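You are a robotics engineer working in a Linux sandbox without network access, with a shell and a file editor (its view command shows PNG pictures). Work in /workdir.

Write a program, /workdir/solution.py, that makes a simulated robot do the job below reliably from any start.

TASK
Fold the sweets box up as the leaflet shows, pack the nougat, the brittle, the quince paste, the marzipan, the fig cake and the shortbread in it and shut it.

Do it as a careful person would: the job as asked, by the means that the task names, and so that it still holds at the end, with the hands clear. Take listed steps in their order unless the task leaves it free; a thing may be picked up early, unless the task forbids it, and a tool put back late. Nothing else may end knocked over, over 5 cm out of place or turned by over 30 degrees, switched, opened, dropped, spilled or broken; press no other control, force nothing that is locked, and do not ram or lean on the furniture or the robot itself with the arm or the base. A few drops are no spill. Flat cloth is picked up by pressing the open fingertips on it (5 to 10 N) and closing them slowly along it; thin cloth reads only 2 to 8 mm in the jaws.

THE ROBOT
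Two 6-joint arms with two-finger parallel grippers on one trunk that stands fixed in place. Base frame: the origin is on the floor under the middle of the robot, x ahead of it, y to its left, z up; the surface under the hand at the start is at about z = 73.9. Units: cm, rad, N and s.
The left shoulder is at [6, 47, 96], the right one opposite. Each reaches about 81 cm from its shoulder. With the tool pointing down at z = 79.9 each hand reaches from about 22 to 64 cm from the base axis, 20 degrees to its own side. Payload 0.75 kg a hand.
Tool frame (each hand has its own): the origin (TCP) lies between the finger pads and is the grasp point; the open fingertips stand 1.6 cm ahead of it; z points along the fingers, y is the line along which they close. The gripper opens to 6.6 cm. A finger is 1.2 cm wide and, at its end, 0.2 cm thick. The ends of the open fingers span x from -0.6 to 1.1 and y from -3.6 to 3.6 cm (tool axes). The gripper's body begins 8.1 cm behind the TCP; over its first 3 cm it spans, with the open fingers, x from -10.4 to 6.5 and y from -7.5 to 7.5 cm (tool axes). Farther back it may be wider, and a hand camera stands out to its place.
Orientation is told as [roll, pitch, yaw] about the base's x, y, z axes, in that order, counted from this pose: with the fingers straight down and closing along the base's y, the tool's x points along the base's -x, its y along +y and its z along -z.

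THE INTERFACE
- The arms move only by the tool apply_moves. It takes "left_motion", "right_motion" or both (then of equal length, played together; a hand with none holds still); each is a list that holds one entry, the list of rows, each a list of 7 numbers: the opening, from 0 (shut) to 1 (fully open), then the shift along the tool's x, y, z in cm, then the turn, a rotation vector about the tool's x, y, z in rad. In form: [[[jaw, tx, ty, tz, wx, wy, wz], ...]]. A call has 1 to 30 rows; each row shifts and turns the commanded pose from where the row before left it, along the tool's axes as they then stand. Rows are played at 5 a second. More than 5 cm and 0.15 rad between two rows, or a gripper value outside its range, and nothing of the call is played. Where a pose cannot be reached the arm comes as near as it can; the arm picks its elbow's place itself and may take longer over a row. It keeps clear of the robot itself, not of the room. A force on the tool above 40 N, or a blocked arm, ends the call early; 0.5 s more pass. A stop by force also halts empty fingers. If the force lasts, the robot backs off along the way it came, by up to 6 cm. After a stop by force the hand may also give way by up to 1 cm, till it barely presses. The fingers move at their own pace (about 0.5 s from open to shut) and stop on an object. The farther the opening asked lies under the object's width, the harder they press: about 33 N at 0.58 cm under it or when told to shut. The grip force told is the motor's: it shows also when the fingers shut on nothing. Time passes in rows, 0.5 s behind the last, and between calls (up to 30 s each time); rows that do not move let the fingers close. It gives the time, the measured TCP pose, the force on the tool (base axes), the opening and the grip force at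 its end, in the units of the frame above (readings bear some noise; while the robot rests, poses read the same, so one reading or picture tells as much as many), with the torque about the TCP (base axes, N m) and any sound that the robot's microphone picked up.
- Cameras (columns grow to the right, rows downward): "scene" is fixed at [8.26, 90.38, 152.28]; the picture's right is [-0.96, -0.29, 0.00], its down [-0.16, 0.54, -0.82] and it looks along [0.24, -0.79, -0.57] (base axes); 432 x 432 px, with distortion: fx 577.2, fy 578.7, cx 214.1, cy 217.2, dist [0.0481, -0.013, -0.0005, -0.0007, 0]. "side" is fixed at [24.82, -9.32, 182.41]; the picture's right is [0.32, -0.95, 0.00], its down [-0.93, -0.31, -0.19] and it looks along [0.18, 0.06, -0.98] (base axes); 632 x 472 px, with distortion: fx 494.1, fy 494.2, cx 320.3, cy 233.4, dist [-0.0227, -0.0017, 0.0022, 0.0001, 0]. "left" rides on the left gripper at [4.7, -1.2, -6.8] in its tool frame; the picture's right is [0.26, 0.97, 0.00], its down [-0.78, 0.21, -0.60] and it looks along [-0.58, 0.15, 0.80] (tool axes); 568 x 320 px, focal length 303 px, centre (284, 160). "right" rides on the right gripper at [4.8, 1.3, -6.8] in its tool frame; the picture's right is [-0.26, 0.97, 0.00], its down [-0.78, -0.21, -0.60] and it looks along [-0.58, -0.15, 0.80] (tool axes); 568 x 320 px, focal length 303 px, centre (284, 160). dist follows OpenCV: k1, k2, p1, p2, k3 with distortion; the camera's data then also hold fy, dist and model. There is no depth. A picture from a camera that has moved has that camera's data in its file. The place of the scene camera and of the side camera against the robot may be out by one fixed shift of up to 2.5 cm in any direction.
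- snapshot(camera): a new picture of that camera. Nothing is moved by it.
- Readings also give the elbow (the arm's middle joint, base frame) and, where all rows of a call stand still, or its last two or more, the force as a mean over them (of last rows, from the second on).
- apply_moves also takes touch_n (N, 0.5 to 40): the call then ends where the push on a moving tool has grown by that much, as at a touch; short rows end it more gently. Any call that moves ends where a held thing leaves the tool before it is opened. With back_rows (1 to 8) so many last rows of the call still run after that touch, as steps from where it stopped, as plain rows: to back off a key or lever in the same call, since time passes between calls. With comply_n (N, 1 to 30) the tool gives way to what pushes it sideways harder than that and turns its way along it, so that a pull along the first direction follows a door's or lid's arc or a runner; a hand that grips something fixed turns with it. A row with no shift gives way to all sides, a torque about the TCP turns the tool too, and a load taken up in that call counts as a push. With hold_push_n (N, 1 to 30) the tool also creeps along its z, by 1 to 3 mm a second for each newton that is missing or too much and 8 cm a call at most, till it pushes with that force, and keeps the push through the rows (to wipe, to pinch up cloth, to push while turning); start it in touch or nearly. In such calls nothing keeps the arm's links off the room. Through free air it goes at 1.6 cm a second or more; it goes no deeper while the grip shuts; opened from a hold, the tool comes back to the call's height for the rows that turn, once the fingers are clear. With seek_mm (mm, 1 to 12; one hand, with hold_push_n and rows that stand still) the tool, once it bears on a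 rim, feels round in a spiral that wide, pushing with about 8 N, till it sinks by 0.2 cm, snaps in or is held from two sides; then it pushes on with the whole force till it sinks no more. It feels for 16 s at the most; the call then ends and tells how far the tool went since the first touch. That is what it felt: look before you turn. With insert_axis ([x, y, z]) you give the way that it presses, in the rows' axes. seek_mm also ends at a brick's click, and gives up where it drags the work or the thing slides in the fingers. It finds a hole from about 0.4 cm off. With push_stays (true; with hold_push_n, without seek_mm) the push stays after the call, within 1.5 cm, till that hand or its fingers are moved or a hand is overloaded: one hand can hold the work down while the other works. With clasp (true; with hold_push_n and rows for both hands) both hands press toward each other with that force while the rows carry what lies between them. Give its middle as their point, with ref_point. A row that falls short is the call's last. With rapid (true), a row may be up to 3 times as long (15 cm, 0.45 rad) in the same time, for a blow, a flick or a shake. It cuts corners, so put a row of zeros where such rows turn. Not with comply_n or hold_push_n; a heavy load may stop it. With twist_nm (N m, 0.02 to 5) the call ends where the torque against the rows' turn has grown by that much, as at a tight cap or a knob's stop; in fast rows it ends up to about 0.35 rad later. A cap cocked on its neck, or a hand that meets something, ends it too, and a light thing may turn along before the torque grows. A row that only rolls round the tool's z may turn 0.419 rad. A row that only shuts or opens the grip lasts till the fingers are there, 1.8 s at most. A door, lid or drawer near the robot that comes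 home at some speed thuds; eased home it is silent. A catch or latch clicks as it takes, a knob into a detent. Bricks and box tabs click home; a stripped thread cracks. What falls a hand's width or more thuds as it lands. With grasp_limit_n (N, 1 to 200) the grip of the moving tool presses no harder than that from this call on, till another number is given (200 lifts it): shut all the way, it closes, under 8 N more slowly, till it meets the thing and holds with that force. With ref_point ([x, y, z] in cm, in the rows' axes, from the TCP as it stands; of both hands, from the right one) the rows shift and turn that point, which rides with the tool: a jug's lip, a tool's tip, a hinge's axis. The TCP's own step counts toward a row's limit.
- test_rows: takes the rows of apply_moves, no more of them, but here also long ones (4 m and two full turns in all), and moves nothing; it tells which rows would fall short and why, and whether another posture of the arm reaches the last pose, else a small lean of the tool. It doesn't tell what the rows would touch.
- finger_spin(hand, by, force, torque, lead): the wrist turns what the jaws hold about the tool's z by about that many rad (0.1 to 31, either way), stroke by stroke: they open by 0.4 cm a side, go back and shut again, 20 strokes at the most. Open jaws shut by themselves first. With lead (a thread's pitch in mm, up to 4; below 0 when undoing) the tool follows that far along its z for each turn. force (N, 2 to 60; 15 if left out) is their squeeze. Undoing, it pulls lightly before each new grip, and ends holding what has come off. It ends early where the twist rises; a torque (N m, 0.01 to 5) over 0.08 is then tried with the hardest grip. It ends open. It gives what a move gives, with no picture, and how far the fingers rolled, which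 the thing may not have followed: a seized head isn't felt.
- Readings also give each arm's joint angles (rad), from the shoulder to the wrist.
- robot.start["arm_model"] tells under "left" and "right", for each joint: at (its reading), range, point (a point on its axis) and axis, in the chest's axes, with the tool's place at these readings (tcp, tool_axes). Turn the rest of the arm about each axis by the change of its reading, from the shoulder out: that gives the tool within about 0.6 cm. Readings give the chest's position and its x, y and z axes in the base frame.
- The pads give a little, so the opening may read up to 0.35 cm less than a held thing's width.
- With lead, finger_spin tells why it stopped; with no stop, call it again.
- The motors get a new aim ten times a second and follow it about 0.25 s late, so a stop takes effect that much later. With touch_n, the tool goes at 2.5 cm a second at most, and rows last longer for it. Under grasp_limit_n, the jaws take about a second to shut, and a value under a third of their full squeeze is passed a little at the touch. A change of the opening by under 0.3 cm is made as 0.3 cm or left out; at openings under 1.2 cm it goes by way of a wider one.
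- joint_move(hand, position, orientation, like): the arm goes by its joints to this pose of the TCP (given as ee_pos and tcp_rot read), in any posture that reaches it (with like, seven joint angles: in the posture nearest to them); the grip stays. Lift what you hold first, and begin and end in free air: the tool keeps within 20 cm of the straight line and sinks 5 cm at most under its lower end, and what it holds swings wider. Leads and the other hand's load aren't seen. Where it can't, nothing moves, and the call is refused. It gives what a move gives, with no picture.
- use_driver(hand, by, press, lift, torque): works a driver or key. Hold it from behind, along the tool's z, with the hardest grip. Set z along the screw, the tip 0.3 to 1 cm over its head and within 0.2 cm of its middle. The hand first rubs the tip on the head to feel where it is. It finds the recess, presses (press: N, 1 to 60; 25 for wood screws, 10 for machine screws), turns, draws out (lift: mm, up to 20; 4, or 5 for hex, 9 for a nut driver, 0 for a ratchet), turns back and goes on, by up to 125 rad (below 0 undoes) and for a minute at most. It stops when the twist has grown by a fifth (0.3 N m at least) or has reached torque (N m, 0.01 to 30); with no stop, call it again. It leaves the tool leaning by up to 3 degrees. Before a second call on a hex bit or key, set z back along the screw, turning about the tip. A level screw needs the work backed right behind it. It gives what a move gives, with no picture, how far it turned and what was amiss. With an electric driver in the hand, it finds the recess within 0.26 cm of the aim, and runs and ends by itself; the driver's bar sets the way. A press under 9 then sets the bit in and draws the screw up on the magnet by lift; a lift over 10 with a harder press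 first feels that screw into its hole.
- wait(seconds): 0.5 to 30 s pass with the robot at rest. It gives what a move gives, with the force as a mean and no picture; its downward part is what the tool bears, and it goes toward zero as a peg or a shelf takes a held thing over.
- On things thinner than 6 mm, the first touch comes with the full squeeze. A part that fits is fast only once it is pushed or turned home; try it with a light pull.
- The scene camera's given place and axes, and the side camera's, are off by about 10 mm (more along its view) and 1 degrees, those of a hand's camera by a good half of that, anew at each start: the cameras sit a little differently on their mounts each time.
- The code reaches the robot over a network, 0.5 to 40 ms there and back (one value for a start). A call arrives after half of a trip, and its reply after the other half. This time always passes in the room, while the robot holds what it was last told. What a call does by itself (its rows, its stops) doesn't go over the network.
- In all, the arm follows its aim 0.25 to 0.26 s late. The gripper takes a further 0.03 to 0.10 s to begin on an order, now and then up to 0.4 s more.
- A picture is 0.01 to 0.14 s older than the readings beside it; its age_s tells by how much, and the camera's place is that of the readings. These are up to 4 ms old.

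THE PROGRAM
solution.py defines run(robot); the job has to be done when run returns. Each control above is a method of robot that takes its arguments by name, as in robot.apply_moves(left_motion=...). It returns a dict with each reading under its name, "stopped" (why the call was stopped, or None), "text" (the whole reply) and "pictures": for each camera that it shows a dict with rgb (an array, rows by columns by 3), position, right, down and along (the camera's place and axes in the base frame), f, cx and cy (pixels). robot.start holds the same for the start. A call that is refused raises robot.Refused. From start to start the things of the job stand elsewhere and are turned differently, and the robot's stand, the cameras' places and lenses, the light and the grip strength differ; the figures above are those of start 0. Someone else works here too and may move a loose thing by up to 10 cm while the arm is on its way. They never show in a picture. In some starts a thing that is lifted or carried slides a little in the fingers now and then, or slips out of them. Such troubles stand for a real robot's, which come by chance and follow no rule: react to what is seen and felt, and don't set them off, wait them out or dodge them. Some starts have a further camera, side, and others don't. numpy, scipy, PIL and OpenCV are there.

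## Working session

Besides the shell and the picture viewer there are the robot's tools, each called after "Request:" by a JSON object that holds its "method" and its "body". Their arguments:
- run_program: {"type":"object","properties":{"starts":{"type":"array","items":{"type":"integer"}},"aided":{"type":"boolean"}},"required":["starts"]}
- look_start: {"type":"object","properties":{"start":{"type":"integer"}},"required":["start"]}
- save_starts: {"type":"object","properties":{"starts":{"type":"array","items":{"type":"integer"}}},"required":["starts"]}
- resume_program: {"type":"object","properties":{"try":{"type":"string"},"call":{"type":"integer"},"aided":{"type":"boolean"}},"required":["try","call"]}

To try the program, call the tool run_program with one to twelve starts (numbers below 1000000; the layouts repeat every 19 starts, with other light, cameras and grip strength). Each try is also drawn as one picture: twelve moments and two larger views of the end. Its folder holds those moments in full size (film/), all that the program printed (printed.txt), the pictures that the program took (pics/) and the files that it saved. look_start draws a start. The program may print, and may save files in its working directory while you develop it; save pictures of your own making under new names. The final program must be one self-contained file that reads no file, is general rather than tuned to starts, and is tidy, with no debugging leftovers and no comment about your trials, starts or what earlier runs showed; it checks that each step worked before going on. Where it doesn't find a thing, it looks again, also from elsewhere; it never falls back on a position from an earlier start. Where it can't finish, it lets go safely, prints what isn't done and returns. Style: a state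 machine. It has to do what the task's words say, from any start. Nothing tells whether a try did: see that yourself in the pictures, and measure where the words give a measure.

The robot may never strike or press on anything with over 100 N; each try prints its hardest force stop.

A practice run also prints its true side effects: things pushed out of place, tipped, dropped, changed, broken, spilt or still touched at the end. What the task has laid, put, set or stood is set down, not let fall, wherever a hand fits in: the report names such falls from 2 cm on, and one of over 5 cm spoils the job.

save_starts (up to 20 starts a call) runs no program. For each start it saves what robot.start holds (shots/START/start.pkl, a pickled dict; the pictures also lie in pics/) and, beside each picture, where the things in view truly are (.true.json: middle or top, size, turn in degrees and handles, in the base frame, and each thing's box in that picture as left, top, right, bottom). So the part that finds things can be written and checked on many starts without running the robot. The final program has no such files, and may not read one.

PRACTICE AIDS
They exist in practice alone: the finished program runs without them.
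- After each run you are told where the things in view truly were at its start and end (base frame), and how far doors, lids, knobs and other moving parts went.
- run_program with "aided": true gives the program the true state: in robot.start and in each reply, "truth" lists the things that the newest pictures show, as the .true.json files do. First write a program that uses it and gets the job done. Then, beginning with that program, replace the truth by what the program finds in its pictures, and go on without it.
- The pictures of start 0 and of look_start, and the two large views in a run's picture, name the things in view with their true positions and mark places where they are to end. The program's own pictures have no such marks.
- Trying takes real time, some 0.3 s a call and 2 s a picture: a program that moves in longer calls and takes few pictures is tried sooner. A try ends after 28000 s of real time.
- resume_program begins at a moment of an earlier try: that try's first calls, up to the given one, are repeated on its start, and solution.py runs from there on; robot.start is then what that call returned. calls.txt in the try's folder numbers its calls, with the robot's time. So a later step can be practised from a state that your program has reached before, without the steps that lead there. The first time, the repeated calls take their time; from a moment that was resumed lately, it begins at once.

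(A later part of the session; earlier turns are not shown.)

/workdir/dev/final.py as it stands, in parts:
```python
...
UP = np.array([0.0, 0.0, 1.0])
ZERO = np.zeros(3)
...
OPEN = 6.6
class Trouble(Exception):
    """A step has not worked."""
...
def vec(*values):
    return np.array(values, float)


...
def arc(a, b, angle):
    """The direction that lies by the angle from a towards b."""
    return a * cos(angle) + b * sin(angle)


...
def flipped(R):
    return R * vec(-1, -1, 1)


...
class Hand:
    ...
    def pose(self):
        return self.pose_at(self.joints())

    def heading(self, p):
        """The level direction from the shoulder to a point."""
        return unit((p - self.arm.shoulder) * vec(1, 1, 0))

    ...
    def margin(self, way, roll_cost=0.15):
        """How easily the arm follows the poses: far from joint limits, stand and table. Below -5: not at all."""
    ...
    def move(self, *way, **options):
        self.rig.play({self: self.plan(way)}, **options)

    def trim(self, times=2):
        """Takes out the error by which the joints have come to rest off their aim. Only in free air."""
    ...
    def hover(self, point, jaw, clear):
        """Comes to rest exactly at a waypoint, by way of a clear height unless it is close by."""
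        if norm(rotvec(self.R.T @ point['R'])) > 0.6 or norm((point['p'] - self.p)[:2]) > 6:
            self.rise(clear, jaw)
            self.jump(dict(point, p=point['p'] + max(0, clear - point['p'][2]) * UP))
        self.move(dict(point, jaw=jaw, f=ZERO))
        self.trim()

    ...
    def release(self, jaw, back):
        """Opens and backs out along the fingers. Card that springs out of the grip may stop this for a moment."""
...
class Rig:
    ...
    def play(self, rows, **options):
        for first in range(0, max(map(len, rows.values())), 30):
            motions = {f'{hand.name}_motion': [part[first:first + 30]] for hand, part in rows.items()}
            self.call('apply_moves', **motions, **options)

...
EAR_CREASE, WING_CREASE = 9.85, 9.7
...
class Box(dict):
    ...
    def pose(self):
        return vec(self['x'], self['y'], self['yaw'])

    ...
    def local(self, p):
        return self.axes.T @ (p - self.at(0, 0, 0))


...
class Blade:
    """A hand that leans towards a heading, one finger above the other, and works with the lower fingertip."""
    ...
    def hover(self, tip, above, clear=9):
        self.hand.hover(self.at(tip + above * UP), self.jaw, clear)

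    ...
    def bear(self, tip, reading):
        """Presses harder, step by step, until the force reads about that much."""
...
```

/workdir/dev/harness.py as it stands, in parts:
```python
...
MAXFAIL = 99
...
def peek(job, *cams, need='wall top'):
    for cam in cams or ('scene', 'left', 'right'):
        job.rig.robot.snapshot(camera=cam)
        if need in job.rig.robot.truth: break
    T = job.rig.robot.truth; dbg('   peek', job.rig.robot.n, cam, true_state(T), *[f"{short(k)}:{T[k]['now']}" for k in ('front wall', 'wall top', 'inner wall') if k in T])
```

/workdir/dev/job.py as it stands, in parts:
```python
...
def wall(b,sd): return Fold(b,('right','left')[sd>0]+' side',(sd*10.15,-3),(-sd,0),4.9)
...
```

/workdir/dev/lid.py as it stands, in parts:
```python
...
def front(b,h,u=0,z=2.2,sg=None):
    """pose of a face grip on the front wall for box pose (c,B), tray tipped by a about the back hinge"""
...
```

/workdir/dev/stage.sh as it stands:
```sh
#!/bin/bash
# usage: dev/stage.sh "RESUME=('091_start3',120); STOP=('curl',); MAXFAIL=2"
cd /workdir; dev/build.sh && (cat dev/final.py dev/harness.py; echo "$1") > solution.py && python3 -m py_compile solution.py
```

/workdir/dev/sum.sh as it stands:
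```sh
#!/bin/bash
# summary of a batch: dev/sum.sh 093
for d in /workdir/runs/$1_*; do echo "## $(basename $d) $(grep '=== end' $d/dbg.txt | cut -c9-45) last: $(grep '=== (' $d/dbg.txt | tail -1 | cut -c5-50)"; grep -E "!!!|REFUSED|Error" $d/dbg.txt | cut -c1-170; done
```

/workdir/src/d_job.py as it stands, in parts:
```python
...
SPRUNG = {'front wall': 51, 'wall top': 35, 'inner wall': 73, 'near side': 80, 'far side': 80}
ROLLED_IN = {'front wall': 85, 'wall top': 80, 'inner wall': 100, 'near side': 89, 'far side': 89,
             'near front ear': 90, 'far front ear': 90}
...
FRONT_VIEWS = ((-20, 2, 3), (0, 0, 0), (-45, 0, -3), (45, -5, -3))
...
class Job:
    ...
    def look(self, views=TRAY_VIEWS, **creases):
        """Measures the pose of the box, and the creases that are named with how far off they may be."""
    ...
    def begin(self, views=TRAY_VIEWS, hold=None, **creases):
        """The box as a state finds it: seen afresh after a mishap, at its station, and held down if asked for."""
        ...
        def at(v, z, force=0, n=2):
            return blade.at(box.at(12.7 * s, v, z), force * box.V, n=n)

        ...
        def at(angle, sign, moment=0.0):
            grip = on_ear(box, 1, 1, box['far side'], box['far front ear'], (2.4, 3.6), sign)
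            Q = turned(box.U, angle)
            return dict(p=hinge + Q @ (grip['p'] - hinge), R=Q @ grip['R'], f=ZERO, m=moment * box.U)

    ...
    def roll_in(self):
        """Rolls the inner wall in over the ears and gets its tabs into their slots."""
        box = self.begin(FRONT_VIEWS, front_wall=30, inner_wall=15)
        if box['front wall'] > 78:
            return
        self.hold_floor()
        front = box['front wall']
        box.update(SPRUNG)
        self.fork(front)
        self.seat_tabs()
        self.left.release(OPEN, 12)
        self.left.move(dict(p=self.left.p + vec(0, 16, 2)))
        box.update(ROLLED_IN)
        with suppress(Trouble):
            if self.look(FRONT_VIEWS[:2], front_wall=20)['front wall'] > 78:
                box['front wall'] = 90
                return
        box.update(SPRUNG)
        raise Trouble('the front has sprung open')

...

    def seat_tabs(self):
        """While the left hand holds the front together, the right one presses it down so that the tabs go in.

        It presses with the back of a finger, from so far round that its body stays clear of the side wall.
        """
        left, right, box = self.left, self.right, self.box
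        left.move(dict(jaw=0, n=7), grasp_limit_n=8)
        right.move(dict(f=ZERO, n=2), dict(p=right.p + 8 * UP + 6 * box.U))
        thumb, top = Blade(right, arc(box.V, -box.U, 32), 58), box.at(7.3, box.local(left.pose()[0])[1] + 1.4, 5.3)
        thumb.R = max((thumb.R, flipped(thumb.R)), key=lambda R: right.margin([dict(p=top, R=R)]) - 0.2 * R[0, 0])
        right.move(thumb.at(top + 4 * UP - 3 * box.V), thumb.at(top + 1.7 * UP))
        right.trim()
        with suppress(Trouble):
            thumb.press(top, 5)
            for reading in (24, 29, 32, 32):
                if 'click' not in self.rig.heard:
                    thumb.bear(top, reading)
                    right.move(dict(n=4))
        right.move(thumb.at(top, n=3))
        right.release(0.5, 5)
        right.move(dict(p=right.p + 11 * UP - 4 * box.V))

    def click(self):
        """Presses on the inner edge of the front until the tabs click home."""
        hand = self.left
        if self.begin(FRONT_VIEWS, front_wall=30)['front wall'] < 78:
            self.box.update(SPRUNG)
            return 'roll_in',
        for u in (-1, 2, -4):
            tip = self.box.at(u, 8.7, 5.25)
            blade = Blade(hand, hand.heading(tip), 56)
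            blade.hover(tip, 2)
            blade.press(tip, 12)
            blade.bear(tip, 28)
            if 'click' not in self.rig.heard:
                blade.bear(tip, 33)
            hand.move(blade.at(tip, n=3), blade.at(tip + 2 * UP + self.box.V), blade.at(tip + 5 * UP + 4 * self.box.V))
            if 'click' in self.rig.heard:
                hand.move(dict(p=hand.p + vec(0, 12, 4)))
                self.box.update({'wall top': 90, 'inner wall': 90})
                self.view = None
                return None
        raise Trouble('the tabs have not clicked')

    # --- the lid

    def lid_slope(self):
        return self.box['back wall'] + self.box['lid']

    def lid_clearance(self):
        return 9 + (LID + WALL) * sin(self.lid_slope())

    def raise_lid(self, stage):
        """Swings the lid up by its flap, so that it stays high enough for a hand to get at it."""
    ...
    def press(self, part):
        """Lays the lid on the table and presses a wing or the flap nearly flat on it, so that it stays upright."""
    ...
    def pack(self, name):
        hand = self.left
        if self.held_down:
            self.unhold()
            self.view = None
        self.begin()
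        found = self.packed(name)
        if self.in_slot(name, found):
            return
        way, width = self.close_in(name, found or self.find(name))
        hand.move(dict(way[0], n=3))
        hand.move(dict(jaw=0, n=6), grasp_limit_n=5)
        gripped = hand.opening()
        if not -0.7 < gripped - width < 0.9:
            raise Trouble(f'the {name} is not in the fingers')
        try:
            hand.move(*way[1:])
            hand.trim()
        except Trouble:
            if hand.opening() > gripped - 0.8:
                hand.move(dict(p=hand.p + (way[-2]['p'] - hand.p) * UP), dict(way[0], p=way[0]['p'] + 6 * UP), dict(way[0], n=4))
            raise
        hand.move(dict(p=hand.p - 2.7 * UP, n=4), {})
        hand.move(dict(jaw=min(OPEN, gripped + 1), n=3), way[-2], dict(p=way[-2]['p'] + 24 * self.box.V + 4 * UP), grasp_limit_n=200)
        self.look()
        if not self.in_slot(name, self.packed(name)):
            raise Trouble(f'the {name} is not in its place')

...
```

```bash
cd /workdir; sed -n '/roll_in.seat_tabs\|seat_tabs.p/,$p' runs/105_start5/dbg.txt | cut -c1-200 | sed 's/ns=.*fw:/ fw:/' | head -70; dev/sum.sh 106 | grep -v REFUSED | cut -c1-220
```

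```text
338 517s seat_tabs.p l[-5.3  9.6  0.6]e[-0.8 -0.2 -0.4] F[-3  3  2] j1.2 g5.1 T[-0.13 -0.05  0.06] 
339 519s seat_tabs.p r[ 3.9 -2.5  8.4]e[-0.1 -0.  -0.2] F[ 1  0 -4] j0.0 g26.1 T[-0.01 -0.13 -0.1 ] 
340 523s seat_tabs.p r[ 7.1 11.4  7. ]e[-0.1 -0.1 -0.1] F[-5 -4  2] j0.0 g25.4 T[-0.01  0.1   0.15] 
   peek 341 scene [34.5, -13.1] 0.0 t0 fw=90 wt=60 iw=120  fw:90.5 wt:59.5 iw:119.9
342 524s trim.p r[ 7.3 11.4  6.9]e[ 0.  -0.1 -0.2] F[-5 -3  2] j0.0 g26.0 T[0.07 0.13 0.12] 
   peek 343 scene [34.5, -13.1] 0.0 t0 fw=90 wt=60 iw=120  fw:90.5 wt:59.5 iw:119.9
344 524s trim.p r[ 7.3 11.4  7.1]e[ 0.1 -0.1 -0.1] F[-1 -1 -3] j0.0 g25.3 T[ 0.02 -0.08 -0.15] 
   peek 345 scene [34.5, -13.1] 0.0 t0 fw=90 wt=60 iw=120  fw:90.5 wt:59.5 iw:119.8
346 526s press.p r[ 7.3 11.2  5.1]e[ 0.1 -0.2 -0.3] F[ 0  2 13] j0.0 g25.5 T[-0.05  0.2  -0.06] 
   peek 347 scene [34.5, -13.1] 0.0 t0 fw=90 wt=60 iw=119  fw:90.5 wt:60.3 iw:119.2
348 527s bear.p r[ 7.3 11.2  5. ]e[ 0.  -0.3 -0.4] F[ 4  8 23] j0.0 g25.4 T[ 0.02  0.34 -0.13] 
   peek 349 scene [34.5, -13.1] 0.0 t0 fw=90 wt=64 iw=116  fw:90.5 wt:63.8 iw:115.9
350 529s seat_tabs.p r[ 7.3 11.1  5. ]e[ 0.  -0.3 -0.5] F[ 3  9 22] j0.0 g25.6 T[ 0.    0.32 -0.08] 
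   peek 351 scene [34.5, -13.1] 0.0 t0 fw=90 wt=70 iw=110  fw:90.5 wt:69.8 iw:110.2
352 530s bear.p r[ 7.3 11.1  4.9]e[ 0.  -0.4 -0.6] F[ 3 10 28] j0.0 g25.5 T[ 0.2   0.45 -0.15] 
   peek 353 scene [34.5, -13.1] 0.0 t0 fw=90 wt=74 iw=107  fw:90.5 wt:73.6 iw:106.6
354 531s seat_tabs.p r[ 7.3 11.1  4.9]e[ 0.  -0.4 -0.6] F[ 3 10 29] j0.0 g25.3 T[ 0.14  0.44 -0.2 ] 
   peek 355 scene [34.5, -13.1] 0.0 t0 fw=90 wt=74 iw=107  fw:90.5 wt:73.6 iw:106.6
356 532s seat_tabs.p r[ 7.3 11.1  4.9]e[ 0.  -0.4 -0.6] F[ 2 10 29] j0.0 g25.4 T[ 0.15  0.39 -0.19] 
   peek 357 scene [34.5, -13.1] 0.0 t0 fw=90 wt=74 iw=107  fw:90.5 wt:73.6 iw:106.6
358 534s seat_tabs.p r[ 7.2 11.1  4.9]e[-0.  -0.4 -0.6] F[ 3 10 28] j0.0 g25.6 T[ 0.15  0.39 -0.2 ] 
   peek 359 scene [34.5, -13.1] 0.0 t0 fw=90 wt=74 iw=107  fw:90.5 wt:73.6 iw:106.6
360 535s seat_tabs.p r[ 7.3 11.6  5.4]e[ 0.1  0.2 -0. ] F[-6 -4  3] j0.0 g26.1 T[-0.07 -0.17 -0.08] 
   peek 361 scene [34.5, -13.1] 0.0 t0 fw=90 wt=74 iw=106  fw:89.8 wt:73.8 iw:106.4
362 536s release.p r[9.5 7.7 7.6]e[-0.  -0.1 -0.5] F[ 6  3 -4] j0.6 g0.1 T[ 0.   -0.07 -0.11] 
   peek 363 scene [34.5, -13.1] 0.0 t0 fw=90 iw=107  fw:90.0 iw:106.8
364 538s seat_tabs.p r[ 9.6  3.9 18.8]e[ 0.1  0.1 -0.3] F[ 7  4 -2] j0.6 g0.1 T[ 0.06 -0.09 -0.14] 
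365 540s roll_in.release l[-4.8 10.  12.1]e[-0.3  0.1 -0.9] F[ 0  0 -3] j6.55 g0.1 T[-0.11 -0.09 -0.03] 
366 542s _run_code.roll_in l[-4.5 25.9 14.8]e[-0.1  0.  -0.2] F[ 4 -5 -1] j6.55 g0.1 T[0.12 0.08 0.05] 
367 543s picture.rise r[ 9.5  3.9 22.4]e[-0.   0.  -0.4] F[ 1  2 -3] j6.6 g0.1 T[-0.02 -0.13 -0.12] 
368 545s jump.swing r[-10.   11.7  23.5] F[3 8 1] j6.6 g0.1 T[-0.12  0.08  0.01] 
   fit 369 q0.69 n169 d1.2 x=34.2 y=-12.9 y=-0.8 fw=50.4 | TRUE [34.5, -12.8] 0.0 t0 fw=52 wt=40 iw=69 ns=81 nfe=82 nbe=92 fs=81 ffe=80
!!! roll_in: the front has sprung open
370 547s jump.swing r[ -0.8 -35.   24.4] F[4 0 1] j6.6 g0.0 T[ 0.02  0.13 -0.02] 
371 549s let_go.release l[-5.3 25.4 18.7]e[-0.2  0.2 -0.3] F[ 0  0 -4] j6.55 g0.0 T[-0.11 -0.05 -0.03] 
372 549s let_go.rise l[-5.3 25.4 19.7]e[-0.2  0.2 -0.3] F[ 1  0 -3] j6.55 g0.1 T[-0.12 -0.1  -0.02] 
373 551s jump.swing l[-2.9 48.7 20.3] F[ 4 -2  0] j6.55 g0.1 T[ 0.04 -0.01 -0.01] 
=== ('roll_in',) call 373 sim 551 real 169 at 20:22:16 pics 13
374 553s jump.swing r[-10.3  11.6  23.7] F[-2 -6 -2] j6.6 g0.1 T[0.06 0.02 0.02] 
   fit 375 q0.83 n216 d1.8 x=34.4 y=-12.8 y=-1.0 fw=54.1 iw=76.3 | TRUE [34.5, -12.8] 0.0 t0 fw=52 wt=40 iw=69 ns=81 nfe=82 nbe=92 fs=81 ffe=80
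376 554s hover.rise r[-10.4  11.5  23.7]e[-0.3  0.   0.1] F[-2 -5 -2] j0.0 g25.7 T[ 0.09  0.02 -0.05] 
377 556s jump.swing r[-2.1 -2.4 18.3] F[ 4  4 -1] j0.0 g25.6 T[-0.05  0.08  0.09] 
378 557s hold_floor.hover r[-1.8 -2.4  4.9]e[0.2 0.1 0.4] F[2 0 2] j0.0 g26.4 T[-0.01  0.11  0.12] 
379 558s hover.trim r[-1.9 -2.4  4.6]e[0.1 0.1 0. ] F[0 0 2] j0.0 g25.9 T[-0.01  0.14  0.09] 
380 559s hover.trim r[-2.2 -2.5  4.6]e[-0.2  0.   0. ] F[ 2  3 -2] j0.0 g26.4 T[-0.04 -0.13 -0.04] 
381 560s roll_in.hold_floor r[-2.1 -2.6  0.6]e[-0.1 -0.1  0. ] F[-1 -2 14] j0.0 g25.8 T[0.1  0.17 0.08] 
382 561s roll_in.hold_floor r[-2.1 -2.6  0.5]e[-0.1 -0.1 -0. ] F[ 0  1 15] j0.0 g26.0 T[ 0.21  0.13 -0.05] 
383 563s jump.swing l[-4.6 12.4 11.8] F[-2  4  3] j6.55 g0.0 T[ 0.    0.08 -0.08] 
384 564s fork.hover l[-4.5 12.3  6.5]e[ 0.  -0.  -0.1] F[ 1 -1  2] j6.55 g0.1 T[-0.05  0.09 -0.14] 
385 565s hover.trim l[-4.5 12.3  6.5]e[ 0.   0.  -0.1] F[ 3 -4 -3] j6.55 g0.0 T[-0.05  0.13 -0.06] 
386 565s hover.trim l[-4.5 12.3  6.6]e[ 0.   0.  -0.1] F[ 4 -4 -3] j6.55 g0.0 T[-0.02  0.14 -0.06] 
387 571s roll_in.fork l[-4.8  8.9  5.1]e[-0.3 -0.  -0. ] F[-3  5  6] j3.65 g1.3 T[-0.29 -0.01  0.07] 
388 572s roll_in.fork l[-4.8  8.9  5.1]e[-0.3  0.1  0. ] F[-2  2 13] j3.7 g2.2 T[-0.43  0.04  0.05] 
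389 573s roll_in.fork l[-4.8  9.3  3.6]e[-0.3  0.6 -1.4] F[-1 -1  4] j3.73 g3.5 T[-0.31 -0.03  0.11] 
390 574s roll_in.fork l[-5.1 10.2  1.6]e[-0.6  1.  -1.8] F[-2  4  3] j2.85 g0.9 T[-0.15  0.04  0.05] 
391 576s roll_in.fork l[-5.1  9.8  0.4]e[-0.6  0.5 -0.9] F[-1  2  8] j2.52 g0.1 T[0.06 0.03 0.  ] 
392 577s roll_in.fork l[-5.   9.7  0.8]e[-0.5 -0.1 -0.2] F[-4  6  0] j1.62 g1.2 T[-0.22 -0.02  0.04] 
393 580s seat_tabs.p l[-5.   9.5  0.9]e[-0.5 -0.3 -0.1] F[-1 -2  2] j0.88 g7.0 T[ 0.11 -0.02  0.04] 
394 582s seat_tabs.p r[ 3.8 -2.5  8.3]e[-0.2 -0.  -0.2] F[ 0  1 -4] j0.0 g25.8 T[ 0.02 -0.1  -0.11] 
395 586s seat_tabs.p r[ 6.9 10.9  7. ]e[-0.3 -0.1 -0.2] F[-6 -3  2] j0.0 g25.8 T[0.   0.08 0.13] 
   peek 396 scene [34.5, -12.7] 0.0 t0 fw=90 wt=62 iw=117  fw:90.4 wt:62.3 iw:117.3
397 586s trim.p r[ 7.2 11.   7. ]e[-0.1  0.  -0.1] F[-4 -4  2] j0.0 g25.8 T[-0.01  0.11  0.15] 
   peek 398 scene [34.5, -12.7] 0.0 t0 fw=90 wt=62 iw=117  fw:90.4 wt:62.3 iw:117.3
399 587s trim.p r[ 7.4 11.   7.1]e[ 0.2  0.  -0.1] F[-1  0 -2] j0.0 g25.8 T[ 0.03 -0.05 -0.06] 
   peek 400 scene [34.5, -12.7] 0.0 t0 fw=90 wt=62 iw=117  fw:90.4 wt:62.3 iw:117.3
401 589s press.p r[ 7.4 10.8  5.2]e[ 0.2 -0.2 -0.3] F[ 5  4 12] j0.0 g25.8 T[ 0.02  0.28 -0.04] 
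   peek 402 scene [34.5, -12.7] 0.0 t0 fw=90 wt=63 iw=116  fw:90.4 wt:63.1 iw:116.5
403 590s bear.p r[ 7.4 10.6  5. ]e[ 0.1 -0.4 -0.4] F[ 3 10 23] j0.0 g25.5 T[ 0.03  0.34 -0.12] 
   peek 404 scene [34.4, -12.8] -1.0 t0 fw=90 wt=69 iw=111  fw:90.5 wt:69.4 iw:110.6
405 591s seat_tabs.p r[ 7.4 10.6  5. ]e[ 0.1 -0.4 -0.4] F[ 3  8 22] j0.0 g25.5 T[ 0.05  0.33 -0.12] 
## 106_start16 call 575 sim 908 real 351 at 20:32:12 last: ('pack', 'fig cake') call 575 sim 908 real 351
!!! pack nougat: apply_moves ended early: stopped in row 15 (left hand): the held thing left the tool; the commanded pose is now the measured one
!!! pack fig cake: the fig cake is not in the fingers
!!! pack fig cake: the fig cake is not in the fingers
```

```bash
cd /workdir; sed -n '/^405 /,$p' runs/105_start5/dbg.txt | cut -c1-170 | sed 's/ns=.*fw:/ fw:/' | head -50
```

```text
405 591s seat_tabs.p r[ 7.4 10.6  5. ]e[ 0.1 -0.4 -0.4] F[ 3  8 22] j0.0 g25.5 T[ 0.05  0.33 -0.12] 
   peek 406 scene [34.4, -12.8] -1.0 t0 fw=90 wt=73 iw=107  fw:90.5 wt:73.1 iw:107.1
407 592s bear.p r[ 7.4 10.6  4.9]e[ 0.2 -0.4 -0.5] F[ 1  9 30] j0.0 g25.4 T[ 0.19  0.37 -0.35] 
   peek 408 scene [34.4, -12.8] -1.0 t0 fw=90 wt=75 iw=105  fw:90.5 wt:74.8 iw:105.4
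409 593s seat_tabs.p r[ 7.4 10.6  4.9]e[ 0.1 -0.4 -0.5] F[ 0 10 29] j0.0 g25.2 T[ 0.19  0.33 -0.34] 
   peek 410 scene [34.4, -12.8] -1.0 t0 fw=90 wt=75 iw=105  fw:90.5 wt:74.8 iw:105.4
411 595s seat_tabs.p r[ 7.4 10.6  4.9]e[ 0.1 -0.4 -0.5] F[ 2  9 29] j0.0 g25.4 T[ 0.18  0.3  -0.32] 
   peek 412 scene [34.4, -12.8] -1.0 t0 fw=90 wt=75 iw=105  fw:90.5 wt:74.8 iw:105.4
413 596s seat_tabs.p r[ 7.4 10.6  4.9]e[ 0.1 -0.4 -0.5] F[ 1 10 28] j0.0 g25.3 T[ 0.16  0.32 -0.32] 
   peek 414 scene [34.4, -12.8] -1.0 t0 fw=90 wt=75 iw=105  fw:90.5 wt:74.8 iw:105.4
415 597s seat_tabs.p r[ 7.8 11.   5.6]e[ 0.5 -0.   0.1] F[0 1 2] j0.0 g25.9 T[-0.06 -0.14 -0.07] 
   peek 416 scene [34.4, -12.8] -1.0 t0 fw=90 wt=75 iw=105  fw:89.8 wt:74.9 iw:105.3
417 599s release.p r[9.7 7.1 7.6]e[ 0.2 -0.3 -0.5] F[ 7  4 -5] j0.6 g0.0 T[ 0.   -0.08 -0.12] 
   peek 418 scene [34.3, -12.8] -1.0 t0 fw=90 wt=74 iw=106  fw:89.8 wt:74.5 iw:105.8
419 600s seat_tabs.p r[ 9.7  3.3 18.7]e[ 0.2 -0.1 -0.4] F[ 6  5 -2] j0.6 g0.0 T[ 0.05 -0.08 -0.17] 
420 603s roll_in.release l[-4.6 10.1 12.3]e[-0.1  0.2 -0.7] F[ 0 -1 -4] j6.6 g0.0 T[-0.11 -0.05  0.  ] 
421 604s _run_code.roll_in l[-4.8 25.8 15.1]e[-0.  -0.1  0.1] F[ 4 -5 -1] j6.6 g0.0 T[0.07 0.08 0.04] 
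422 605s picture.rise r[ 9.6  3.3 22.3]e[ 0.1 -0.1 -0.4] F[ 1  0 -3] j6.6 g0.2 T[ 0.05 -0.07 -0.14] 
423 607s jump.swing r[-9.8 11.7 23.3] F[-1  2 -3] j6.6 g0.0 T[ 0.16 -0.01 -0.01] 
   fit 424 q0.85 n238 d1.1 x=34.5 y=-13.0 y=-2.5 fw=91.2 | TRUE [34.3, -12.8] -1.0 t0 fw=90 wt=72 iw=107 bw=25 ns=88 nbe=92 fs=88 ffe=90
=== ('click',) call 424 sim 607 real 325 at 20:24:52 pics 27
425 609s hover.rise l[-5.7 25.9 15.1]e[-0.1  0.   0.1] F[ 2 -5  0] j0.0 g25.6 T[ 0.17  0.09 -0.01] 
426 611s jump.swing l[-1.   8.6  9.1] F[ 2 -1  3] j0.0 g25.5 T[ 0.13  0.08 -0.06] 
427 612s hover.hover l[-1.   8.8  7.4]e[-0.1  0.2  0. ] F[-2  3  2] j0.0 g25.7 T[0.13 0.03 0.  ] 
428 612s hover.trim l[-0.9  8.7  7.3]e[ 0.   0.1 -0.1] F[-2  3  3] j0.0 g25.7 T[ 0.17  0.08 -0.06] 
429 613s hover.trim l[-0.9  8.6  7.4]e[ 0.  -0.1 -0. ] F[-2  4  1] j0.0 g25.8 T[-0.11 -0.11 -0.06] 
430 615s click.press l[-1.   8.6  5.2]e[-0.1 -0.  -0.1] F[-1  2 17] j0.0 g25.4 T[-0.24 -0.17  0.14] 
431 616s click.bear l[-1.   8.6  5.2]e[-0.1  0.  -0.2] F[ 2 -4 21] j0.0 g25.6 T[-0.31 -0.21  0.03]  heard: click, click
432 617s click.bear l[-1.   8.7  5.2]e[-0.1  0.  -0.2] F[ 2 -4 27] j0.0 g25.4 T[-0.3  -0.33 -0.09] 
433 618s _run_code.click l[-1.  12.3 10.4]e[-0.  -0.3 -0. ] F[ 2 -4 -5] j0.0 g25.8 T[-0.16 -0.03  0.01] 
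434 620s _run_code.click l[-1.4 24.3 14.8]e[ 0.  -0.3  0.4] F[ 4 -3 -2] j0.0 g25.5 T[0.14 0.07 0.07] 
=== end call 434 sim 620 real 348 at 20:25:15
```

```bash
cd /workdir; sed -n "/pack', 'nougat/,\$p" runs/106_start16/dbg.txt | grep -v "swing\|trim\|\.rise" | sed 's/ T\[[^]]*\]//g; s/| TRUE \(\[[^]]*\] [-0-9.]*\).*/| \1/' | cut -c1-150 | head -150
```

```text
=== ('pack', 'nougat') call 449 sim 732 real 69 at 20:27:30 pics 1
450 734s pack.unhold l[ 3.2 13.1 10.4]e[ 0.1 -0.2 -0. ] F[ 3 -6 -1] j0.0 g26.0 
   fit 452 q0.87 n232 d0.2 x=32.7 y=-14.4 y=13.5 | [32.6, -14.6] 14.0
   sweet 452 nougat [ 21.5 -20.1   0.3] 102 s0.01 err [ -8.7 -26.1] 84 tilt 0
   sweet 455 nougat [30.8  6.1  0. ] 18 s0.55 err [0.6 0.1] 0 tilt 0
   sweet 455 brittle [29.8 17.8  0. ] 170 s0.74 err [0.5 0. ] 0 tilt 0
   sweet 455 quince paste [42.1  8.8  0. ] 13 s0.85 err [0.6 0.1] -1 tilt 0
   sweet 455 marzipan [32.   6.4  0. ] 18 s0.20 err [-11.2 -16.6] 12 tilt 0
   sweet 455 fig cake [56.2  5.5  0. ] 13 s0.67 err [0.7 0.1] 1 tilt 0
   sweet 455 shortbread [57.6 17.3  0. ] 30 s0.62 err [0.7 0.1] 0 tilt 0
   sweet 457 nougat [30.8  6.2  0. ] 18 s0.87 err [0.6 0.2] 0 tilt 0
459 743s close_in.hover l[ 3.1 20.1  3.6]e[ 0.2 -0.2  0.3] F[ 0 -2  2] j6.01 g0.1 
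   sweet 462 nougat [31.2  6.3  0. ] 18 s0.75 err [1.  0.3] 0 tilt 0
463 746s _run_code.pack l[ 2.9 20.3  0.6]e[-0.  -0.1 -0.1] F[-1  4  3] j6.01 g0.0 
464 749s _run_code.pack l[ 2.9 20.1  0.5]e[-0.  -0.3 -0.1] F[0 2 1] j3.66 g4.8 
465 754s _run_code.pack l[ 5.8 15.9  6.4]e[ 5.8 21.7  3. ] F[-1  0  0] j0.46 g0.2 stopped in row 15 (left hand): the held thing left the tool; the com
!!! pack nougat: apply_moves ended early: stopped in row 15 (left hand): the held thing left the tool; the commanded pose is now the measured one
467 757s let_go.release l[ 5.2 17.6 10.6]e[ 0.1 -0.5  1. ] F[ 4 -5 -2] j0.0 g25.5 
=== ('pack', 'nougat') call 469 sim 760 real 114 at 20:28:15 pics 5
   fit 471 q0.87 n225 d0.2 x=32.7 y=-14.3 y=13.6 | [32.6, -14.6] 14.0
   sweet 471 nougat [ 21.4 -19.8   0.3] 102 s0.01 err [-12.7 -23. ] -30 tilt 0
   sweet 474 nougat [34.7  3.2  0. ] 133 s0.90 err [ 0.6 -0. ] 1 tilt 0
   sweet 474 brittle [29.8 17.8  0. ] 170 s0.81 err [ 0.4 -0.1] 0 tilt 0
   sweet 474 quince paste [42.1  8.7  0. ] 14 s0.85 err [ 0.6 -0. ] 0 tilt 0
   sweet 474 marzipan [58.  17.5  0. ] 30 s0.11 err [14.8 -5.5] 26 tilt 0
   sweet 474 fig cake [56.1  5.4  0. ] 13 s0.66 err [0.6 0. ] 1 tilt 0
   sweet 474 shortbread [57.4 17.2  0. ] 30 s0.58 err [0.5 0.1] 0 tilt 0
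   sweet 476 nougat [34.5  3.1  0. ] 133 s0.87 err [ 0.4 -0.1] 1 tilt 0
478 770s close_in.hover l[ 5.6 16.3  3.3]e[-0.2 -0.2 -0. ] F[-2  3  3] j6.01 g0.0 
   sweet 481 nougat [34.8  2.8  0. ] 132 s0.74 err [ 0.7 -0.5] 0 tilt 0
482 773s _run_code.pack l[ 5.9 16.7  0.6]e[ 0.   0.3 -0. ] F[-2  3  3] j6.01 g0.1 
483 774s _run_code.pack l[ 5.9 16.6  0.6]e[ 0.   0.1 -0.1] F[2 0 4] j3.66 g5.4 
484 778s _run_code.pack l[-4.5 -3.1  2.5]e[ 0.3  0.8 -0.9] F[-4  9  2] j3.63 g4.6 
487 782s _run_code.pack l[-5.  -3.9  0.8]e[-0.  -0.1  0.1] F[-3 10  2] j3.63 g4.3 
488 786s _run_code.pack l[-4.9 19.6 11.2]e[ 0.1 -0.6  0.6] F[ 2 -4 -2] j4.65 g0.0 
   fit 490 q0.90 n232 d0.2 x=32.7 y=-14.3 y=13.4 | [32.6, -14.6] 14.0
   sweet 490 nougat [ 28.6 -18.9   0.3] 104 s0.83 err [0.1 0.2] 1 tilt 0
=== ('pack', 'brittle') call 490 sim 786 real 157 at 20:28:58 pics 10
   sweet 490 brittle [ 21.4 -18.3   0.3] 100 s0.03 err [ -7.9 -36.1] -70 tilt 0
   sweet 493 brittle [29.8 17.8  0. ] 170 s0.88 err [0.5 0. ] 0 tilt 0
495 794s close_in.hover l[ 4.9 31.4  3.8]e[ 0.3 -0.5  0.5] F[ 1 -1  2] j5.21 g0.2 
   sweet 498 brittle [30.  17.8  0. ] 170 s0.66 err [0.7 0. ] 0 tilt 0
499 796s _run_code.pack l[ 4.5 32.   0.6]e[-0.1  0.1 -0. ] F[-1  2  3] j5.21 g0.2 
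500 798s _run_code.pack l[ 4.5 31.9  0.5]e[-0.1 -0.1 -0.1] F[1 0 4] j2.87 g5.3 
501 803s _run_code.pack l[-0.5 -3.4  2.6]e[-0.4  0.3 -0.8] F[-4 10  1] j2.87 g4.7 
504 806s _run_code.pack l[-0.1 -3.9  0.9]e[ 0.1 -0.1  0.2] F[-4  7  4] j2.87 g5.0 
505 810s _run_code.pack l[ 0.  19.7 12.3]e[ 0.3 -0.5  0.6] F[ 3 -4 -1] j3.86 g0.0 
   fit 507 q0.87 n221 d0.2 x=32.6 y=-14.4 y=13.6 | [32.5, -14.6] 14.0
   sweet 507 brittle [ 33.2 -17.7   0.3] 102 s0.60 err [0.  0.2] 0 tilt 0
=== ('pack', 'quince paste') call 507 sim 811 real 193 at 20:29:33 pics 13
   sweet 507 quince paste [ 28.8 -20.1   0.3] 106 s0.09 err [-12.7 -28.8] -88 tilt 0
   sweet 510 quince paste [42.1  8.8  0. ] 14 s0.48 err [0.6 0.1] 0 tilt 0
512 818s close_in.hover l[14.8 19.9  3.5]e[ 0.3 -0.4  0.2] F[-1  2  1] j6.57 g0.1 
   sweet 515 quince paste [42.5  9.   0. ] 14 s0.61 err [1.  0.3] 0 tilt 0
516 821s _run_code.pack l[14.6 20.4  0.9]e[-0.1  0.   0.2] F[-3  4  2] j6.57 g0.0 
517 825s _run_code.pack l[14.6 20.1  0.8]e[ 0.  -0.2  0.2] F[-2  4  1] j3.56 g4.1 
518 830s _run_code.pack l[ 4.5 -2.6  3.2]e[-0.4  0.2 -0.2] F[-4  8  2] j3.56 g2.6 
521 833s _run_code.pack l[ 4.9 -3.   1. ]e[ 0.1 -0.1  0.3] F[-6  7  4] j3.56 g3.2 
522 837s _run_code.pack l[ 5.  20.9 10.9]e[ 0.2 -0.1  0.3] F[ 4 -4 -2] j4.55 g0.1 
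   fit 524 q0.87 n218 d0.2 x=32.6 y=-14.4 y=13.5 | [32.5, -14.6] 14.0
   sweet 524 quince paste [ 37.9 -15.7   0.3] 104 s0.74 err [0.2 0.1] 0 tilt 0
=== ('pack', 'marzipan') call 524 sim 838 real 239 at 20:30:20 pics 16
   sweet 524 marzipan [ 33.4 -18.5   0.3] 100 s0.10 err [ -9.8 -41.5] -86 tilt 0
   sweet 527 nougat [58.4 17.8  0. ] 30 s0.10 err [30. 37.] -74 tilt 0
   sweet 527 brittle [40.  43.6  0. ] 45 s0.03 err [ 6.9 61.5] -59 tilt 0
   sweet 527 quince paste [ 38.5 -16.1   0. ] 104 s0.65 err [ 0.8 -0.3] 0 tilt 0
   sweet 527 marzipan [ 38.4 -16.1   0. ] 99 s0.17 err [ -4.8 -39.1] -86 tilt 0
   sweet 527 fig cake [56.2  5.6  0. ] 13 s0.67 err [0.7 0.2] 1 tilt 0
   sweet 527 shortbread [57.5 17.3  0. ] 30 s0.61 err [0.6 0.1] 0 tilt 0
   sweet 529 nougat [43.4 23.   0. ] 5 s0.16 err [15.  42.2] 81 tilt 0
   sweet 529 brittle [44.5 23.2  0. ] 4 s0.01 err [11.4 41.1] 80 tilt 0
   sweet 529 quince paste [43.8 22.8  0. ] 5 s0.19 err [ 6.  38.6] 81 tilt 0
   sweet 529 marzipan [43.8 23.1  0. ] 5 s0.84 err [0.5 0.1] 0 tilt 0
   sweet 529 fig cake [57.3 17.4  0. ] 29 s0.16 err [ 1.8 12. ] 17 tilt 0
   sweet 529 shortbread [57.3 17.3  0. ] 30 s0.57 err [0.4 0.1] 0 tilt 0
   sweet 531 marzipan [43.8 23.   0. ] 5 s0.81 err [0.6 0. ] 0 tilt 0
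533 848s close_in.hover l[20.  33.5  3.7]e[ 0.4 -0.1  0.4] F[ 2 -1  1] j5.78 g0.2 
   sweet 536 marzipan [43.9 23.1  0. ] 5 s0.79 err [0.7 0.1] 0 tilt 0
537 850s _run_code.pack l[19.6 33.6  0.6]e[-0.  -0.1 -0. ] F[ 1 -1  1] j5.78 g0.0 
538 854s _run_code.pack l[19.6 33.7  0.6]e[-0.  -0.  -0.1] F[ 2 -1  5] j3.43 g5.4 
539 858s _run_code.pack l[-0.2  5.1  2.6]e[-0.3  0.5 -0.8] F[-3  8  0] j3.43 g4.8 
542 862s _run_code.pack l[0.  4.8 0.7]e[-0.   0.2 -0. ] F[-6 11  3] j3.43 g5.2 
543 866s _run_code.pack l[ 0.1 28.4 11.2]e[ 0.1 -0.2  0.6] F[ 2 -4 -1] j4.46 g0.0 
   fit 545 q0.87 n229 d0.2 x=32.6 y=-14.4 y=13.6 | [32.5, -14.6] 14.0
   sweet 545 marzipan [31.4 -9.2  0.3] 102 s0.69 err [0.2 0.1] 0 tilt 0
=== ('pack', 'fig cake') call 545 sim 866 real 284 at 20:31:05 pics 21
   sweet 545 fig cake [ 38.  -15.8   0.3] 102 s0.09 err [-17.5 -21.2] -90 tilt 0
   sweet 548 fig cake [55.7  5.   0. ] 13 s0.81 err [ 0.2 -0.4] 1 tilt 0
550 873s close_in.hover l[27.2 13.4  3.8]e[0.2 0.1 0.5] F[ 2 -1  1] j6.6 g0.1 
   sweet 552 fig cake [55.8  4.8  0. ] 13 s0.82 err [ 0.3 -0.6] 1 tilt 0
553 875s _run_code.pack l[27.  13.5  0.7]e[-0.   0.1  0. ] F[-7  4  2] j6.6 g0.2 
554 878s _run_code.pack l[27.  13.3  0.7]e[ 0.1 -0.1  0. ] F[-1  2  3] j4.39 g3.0 
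!!! pack fig cake: the fig cake is not in the fingers
556 881s let_go.release l[26.8 15.1  3.8]e[-0.2  0.  -0.5] F[10 -6 -2] j6.6 g0.1 
=== ('pack', 'fig cake') call 558 sim 886 real 314 at 20:31:35 pics 23
   fit 560 q0.89 n228 d0.2 x=32.6 y=-14.3 y=13.7 | [32.5, -14.6] 14.0
   sweet 560 fig cake [ 37.9 -15.8   0.3] 106 s0.09 err [-17.6 -21.2] -88 tilt 0
   sweet 562 nougat [58.4 17.8  0. ] 30 s0.10 err [30. 37.] -74 tilt 0
   sweet 562 brittle [ 37.9 -15.8   0. ] 102 s0.08 err [4.8 2.1] -2 tilt 0
   sweet 562 quince paste [ 38.4 -16.1   0. ] 104 s0.52 err [ 0.6 -0.3] 0 tilt 0
   sweet 562 marzipan [ 38.2 -16.2   0. ] 106 s0.16 err [ 7.  -6.9] 2 tilt 0
   sweet 562 fig cake [56.1  5.4  0. ] 13 s0.66 err [0.6 0. ] 0 tilt 0
   sweet 562 shortbread [57.4 17.2  0. ] 30 s0.60 err [0.5 0.1] 0 tilt 0
   sweet 564 fig cake [55.8  5.   0. ] 13 s0.83 err [ 0.3 -0.4] 0 tilt 0
566 894s close_in.hover l[27.1 13.2  3.4]e[-0.  -0.1  0.1] F[2 0 1] j6.6 g0.0 
   sweet 569 fig cake [55.8  4.8  0. ] 13 s0.83 err [ 0.3 -0.6] 0 tilt 0
570 897s _run_code.pack l[27.2 13.3  0.8]e[0.1 0.1 0.1] F[-7  6  3] j6.6 g0.0 
571 900s _run_code.pack l[27.3 13.2  0.7]e[ 0.1 -0.1  0.1] F[-8  5  1] j4.42 g2.9 
!!! pack fig cake: the fig cake is not in the fingers
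573 904s let_go.release l[27.2 15.   3.7]e[-0.   0.  -0.6] F[ 9 -6 -3] j6.6 g0.0 
=== ('pack', 'fig cake') call 575 sim 908 real 351 at 20:32:12 pics 27
=== end call 575 sim 908 real 351 at 20:32:12
```

```bash
cd /workdir; python3 - <<'E'
s=open('src/d_job.py').read()
a=s.index('    def seat_tabs(self):'); b=s.index('    # --- the lid\n')
s=s[:a]+'''    def seat_tabs(self):
        """While the left hand holds the front together, the right one presses it down so that the tabs go in.

        It presses with the back of a finger, from so far round that its body stays clear of the side wall.
        """
        left, right, box = self.left, self.right, self.box
        left.move(dict(jaw=0, n=7), grasp_limit_n=8)
        right.move(dict(f=ZERO, n=2), dict(p=right.p + 8 * UP + 6 * box.U))
        box['y'] += box.local(left.pose()[0])[1] - EAR_CREASE
        thumb, top = Blade(right, arc(box.V, -box.U, 32), 53), box.at(7.3, 11.1, 5.2)
        thumb.R = max((thumb.R, flipped(thumb.R)), key=lambda R: right.margin([dict(p=top, R=R)]) - 0.2 * R[0, 0])
        right.move(thumb.at(top + 4 * UP - 3 * box.V), thumb.at(top + 1.7 * UP))
        right.trim()
        with suppress(Slip):
            thumb.press(top, 5)
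        for reading in (23, 28):
            with suppress(Slip):
                thumb.bear(top, reading)
                right.move(dict(n=5))
        right.move(dict(f=0.75 * right.f))

    def press_home(self, u):
        """Presses on the inner edge of the front. True if the tabs have clicked."""
        hand, box = self.left, self.box
        tip = box.at(u, 8.7, 5.25)
        blade = Blade(hand, hand.heading(tip), 56)
        blade.hover(tip, 2, 11)
        blade.press(tip, 12)
        for reading in (26, 32):
            if self.rig.heard.count('click') < 2:
                blade.bear(tip, reading)
                hand.move(dict(n=3))
        hand.move(blade.at(tip, n=3), blade.at(tip + 2 * UP + box.V), blade.at(tip + 5 * UP + 4 * box.V))
        return 'click' in self.rig.heard

    def click(self):
        """Makes sure that the front stands, and that its tabs have clicked home."""
        box = self.begin(FRONT_VIEWS, front_wall=30)
        if box['front wall'] < 78:
            box.update(SPRUNG)
            self.rig.heard = ''
            return 'roll_in',
        if 'click' not in self.rig.heard:
            if not any(self.press_home(u) for u in (-1, 2, -4)):
                raise Trouble('the tabs have not clicked')
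            self.left.move(dict(p=self.left.p + vec(0, 12, 4)))
            self.view = None
        box.update(ROLLED_IN)
        return None

'''+s[b:]
old=s[s.index("        self.seat_tabs()\n"):s.index("        box.update(ROLLED_IN)\n        with suppress")]
s=s.replace(old,'''        self.seat_tabs()
        self.left.release(OPEN, 11)
        self.left.move(dict(p=self.left.p + 5 * box.V, jaw=0, ramp=True))
        self.press_home(-3)
        self.left.move(dict(p=self.left.p + vec(0, 12, 6)))
        self.right.move(dict(f=ZERO, n=3))
        self.right.release(0.5, 5)
''')
s=s.replace("-0.7 < gripped - width < 0.9","-1.4 < gripped - width < 0.9")
s=s.replace("ROLLED_IN = {'front wall': 85, 'wall top': 80, 'inner wall': 100,","ROLLED_IN = {'front wall': 90, 'wall top': 82, 'inner wall': 98,")
s=s.replace("""        box.update(ROLLED_IN)
        with suppress(Trouble):
            if self.look(FRONT_VIEWS[:2], front_wall=20)['front wall'] > 78:
                box['front wall'] = 90
                return
""","""        box.update(ROLLED_IN, **{'front wall': 85})
        with suppress(Trouble):
            if self.look(FRONT_VIEWS[:2], front_wall=20)['front wall'] > 78:
                return
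""")
open('src/d_job.py','w').write(s)
E
cat > dev/exp.py <<'E'
RESUME=[('100_start5',315),('100_start16',436)]; MAXFAIL=2
def EXP(job,spy):
    if job.states[job.index][0]=='roll_in' and not hasattr(job,'w'):
        job.w=1; play=job.rig.play
        def p(*a,**k): play(*a,**k); job.right.p[2]<6 and job.right.p[1]>-8 and peek(job,'scene')
        job.rig.play=p
    if job.states[job.index]==('pack','nougat'): job.index=job.states.index(('pack','fig cake'))
    return job.states[job.index]!=('bring','lid')
E
dev/stage.sh "$(cat dev/exp.py)"; cd dev; timeout 200 python3 dry.py 16 0 | tail -5
```

```text
   16 brittle leans [24, 42]
16 [ 38. -20.  26.] sim 792 calls 484 pics 64
   0 nougat leans [24, 33]
   0 marzipan leans [24, 12]
0 [ 50. -20.   0.] sim 789 calls 481 pics 64
```

Request:
{"method": "resume_program", "body": {"try": "100_start5", "call": 315, "aided": true}}

```text
start 5: the program ran to its end; ended at 644 s after 154 calls; force stops 0; side effects: none; picture: runs/107_start5/film.png
truly, at the start (base frame, cm): sweets box middle [47.1, -24.2, 74.0], turned 159.0 degrees; nougat middle [37.5, 4.8, 74.8], turned -3.0 degrees; sweets box inside top [47.0, -24.4, 74.2], turned 159.0 degrees; brittle middle [39.5, 14.3, 74.8], turned -22.0 degrees; quince paste middle [49.0, 2.0, 74.8], turned -13.0 degrees; marzipan middle [49.0, 9.7, 74.8], turned -10.0 degrees; fig cake middle [57.2, 6.5, 74.8], turned -11.0 degrees; shortbread middle [57.0, 18.2, 74.8], turned 21.0 degrees; sweets box right front ear middle [39.7, -7.8, 74.0], turned to -0.0 degrees (shut 90.0, open 0.0); sweets box right side middle [35.3, -19.8, 74.0], turned to 0.0 degrees (shut 90.0, open 0.0); sweets box right back ear middle [30.9, -31.6, 74.0], turned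 to 0.0 degrees (shut 90.0, open 0.0); sweets box front wall middle [51.5, -12.4, 74.0], turned to -0.0 degrees (shut 90.0, open 0.0); sweets box inner wall middle [53.4, -7.2, 74.0], turned to 0.0 degrees (shut 90.0, open 0.0); sweets box wall top middle [52.5, -9.8, 74.0], turned to -0.0 degrees (shut 90.0, open 0.0); sweets box back wall middle [42.7, -36.0, 74.0], turned to -0.0 degrees (shut 90.0, open 0.0); sweets box left side middle [58.9, -28.6, 74.0], turned to 0.0 degrees (shut 90.0, open 0.0)
truly, at the end (base frame, cm): sweets box middle [34.4, -15.7, 74.0], turned 176.0 degrees; nougat middle [31.7, 8.5, 74.8], turned -4.0 degrees; sweets box inside top [34.4, -15.8, 74.2], turned 176.0 degrees; brittle middle [39.5, 14.3, 74.8], turned -22.0 degrees; quince paste middle [49.0, 2.0, 74.8], turned -13.0 degrees; marzipan middle [49.0, 9.7, 74.8], turned -10.0 degrees; fig cake middle [57.2, 6.5, 74.8], turned -11.0 degrees; shortbread middle [57.0, 18.2, 74.8], turned 21.0 degrees; sweets box lid flap middle [31.7, -50.1, 83.8], turned to 0.3 degrees (shut 90.0, open 0.0); sweets box lid middle [32.6, -39.3, 79.5], turned to -2.3 degrees (shut 90.0, open 0.0); sweets box left lid wing middle [44.2, -40.5, 79.7], turned to 0.6 degrees (shut 90.0, open 0.0); sweets box right lid wing middle [21.0, -38.7, 79.6], turned to 0.1 degrees (shut 90.0, open 0.0); sweets box back wall middle [33.5, -28.1, 75.0], turned to 23.6 degrees (shut 90.0, open 0.0); sweets box left back ear middle [41.3, -26.0, 76.8], turned to 90.4 degrees (shut 90.0, open 0.0); sweets box right back ear middle [26.0, -24.8, 76.8], turned to 92.0 degrees (shut 90.0, open 0.0); sweets box left side middle [44.8, -16.5, 76.5], turned to 84.0 degrees (shut 90.0, open 0.0)
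truly, parts that move: sweets box right front ear turns from 90 (shut) to 0 (open) degrees: -0 at the start, -0 to 91.5 on the way, 84 at the end; sweets box right side turns from 90 (shut) to 0 (open) degrees: 0 at the start, 0 to 89.3 on the way, 83.7 at the end; sweets box right back ear turns from 90 (shut) to 0 (open) degrees: 0 at the start, 0 to 92 on the way, 92 at the end; sweets box front wall turns from 90 (shut) to 0 (open) degrees: -0 at the start, -0 to 90.6 on the way, 52.5 at the end; sweets box inner wall turns from 90 (shut) to 0 (open) degrees: 0 at the start, 0 to 122.7 on the way, 66.4 at the end; sweets box wall top turns from 90 (shut) to 0 (open) degrees: -0 at the start, -0 to 92.1 on the way, 46.3 at the end; sweets box back wall turns from 90 (shut) to 0 (open) degrees: -0 at the start, -0 to 23.7 on the way, 23.6 at the end; sweets box left side turns from 90 (shut) to 0 (open) degrees: 0 at the start, 0 to 89.3 on the way, 84 at the end
roll_in: the front has sprung open
roll_in: the front has sprung open
```

Request:
{"method": "resume_program", "body": {"try": "100_start16", "call": 436, "aided": true}}

```text
start 16: the program ran to its end; ended at 869 s after 105 calls; force stops 0; side effects: sweets box flap is still touched; sb shortbread is still touched; picture: runs/108_start16/film.png
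truly, at the start (base frame, cm): sweets box middle [38.4, -20.3, 74.0], turned -154.0 degrees; nougat middle [30.2, 6.4, 74.8], turned 17.0 degrees; sweets box inside top [38.5, -20.4, 74.2], turned -154.0 degrees; brittle middle [29.3, 17.8, 74.8], turned -11.0 degrees; quince paste middle [41.5, 8.7, 74.8], turned 14.0 degrees; marzipan middle [43.2, 23.0, 74.8], turned 5.0 degrees; fig cake middle [55.5, 5.4, 74.8], turned 12.0 degrees; shortbread middle [56.9, 17.2, 74.8], turned 31.0 degrees; sweets box front wall middle [32.9, -8.9, 74.0], turned to -0.0 degrees (shut 90.0, open 0.0); sweets box wall top middle [31.7, -6.4, 74.0], turned to -0.0 degrees (shut 90.0, open 0.0); sweets box inner wall middle [30.5, -4.0, 74.0], turned to 0.0 degrees (shut 90.0, open 0.0); sweets box left front ear middle [44.2, -3.3, 74.0], turned to -0.0 degrees (shut 90.0, open 0.0); sweets box right front ear middle [21.5, -14.4, 74.0], turned to -0.0 degrees (shut 90.0, open 0.0); sweets box left side middle [49.8, -14.7, 74.0], turned to 0.0 degrees (shut 90.0, open 0.0); sweets box right side middle [27.1, -25.8, 74.0], turned to 0.0 degrees (shut 90.0, open 0.0); sweets box back wall middle [44.0, -31.6, 74.0], turned to -0.0 degrees (shut 90.0, open 0.0)
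truly, at the end (base frame, cm): sweets box middle [29.7, -36.6, 84.1], turned -129.0 degrees; nougat middle [30.2, 6.0, 74.8], turned 18.0 degrees; sweets box inside top [29.5, -36.5, 84.1], turned -129.0 degrees; brittle middle [29.3, 17.8, 74.8], turned -11.0 degrees; quince paste middle [41.5, 8.7, 74.8], turned 14.0 degrees; marzipan middle [43.2, 23.0, 74.8], turned 5.0 degrees; fig cake middle [26.5, -30.9, 74.8], turned 40.0 degrees; shortbread middle [20.4, -41.9, 76.4], turned -180.0 degrees; sweets box right side middle [22.1, -43.6, 82.2], turned to 89.5 degrees (shut 90.0, open 0.0); sweets box right back ear middle [17.8, -36.6, 88.3], turned to 88.9 degrees (shut 90.0, open 0.0); sweets box back wall middle [21.6, -30.1, 90.7], turned to 30.1 degrees (shut 90.0, open 0.0); sweets box inner wall middle [34.3, -40.3, 76.2], turned to 98.0 degrees (shut 90.0, open 0.0); sweets box front wall middle [34.8, -40.7, 75.9], turned to 89.5 degrees (shut 90.0, open 0.0); sweets box left back ear middle [27.2, -25.0, 88.3], turned to 88.9 degrees (shut 90.0, open 0.0); sweets box left side middle [34.9, -27.8, 82.2], turned to 89.4 degrees (shut 90.0, open 0.0); sweets box wall top middle [33.4, -39.6, 74.2], turned to 81.1 degrees (shut 90.0, open 0.0)
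truly, parts that move: sweets box front wall turns from 90 (shut) to 0 (open) degrees: -0 at the start, -0 to 89.7 on the way, 89.5 at the end; sweets box wall top turns from 90 (shut) to 0 (open) degrees: -0 at the start, -0 to 81.3 on the way, 81.1 at the end; sweets box inner wall turns from 90 (shut) to 0 (open) degrees: 0 at the start, 0 to 98 on the way, 98 at the end; sweets box left front ear turns from 90 (shut) to 0 (open) degrees: -0 at the start, -0 to -0 on the way, -0 at the end; sweets box right front ear turns from 90 (shut) to 0 (open) degrees: -0 at the start, -0 to 90.3 on the way, 89.6 at the end; sweets box left side turns from 90 (shut) to 0 (open) degrees: 0 at the start, 0 to 89.5 on the way, 89.4 at the end; sweets box right side turns from 90 (shut) to 0 (open) degrees: 0 at the start, 0 to 89.5 on the way, 89.5 at the end; sweets box back wall turns from 90 (shut) to 0 (open) degrees: -0 at the start, -0 to 90.6 on the way, 30.1 at the end
check: the box does not look as it should
check: the box does not look as it should
```

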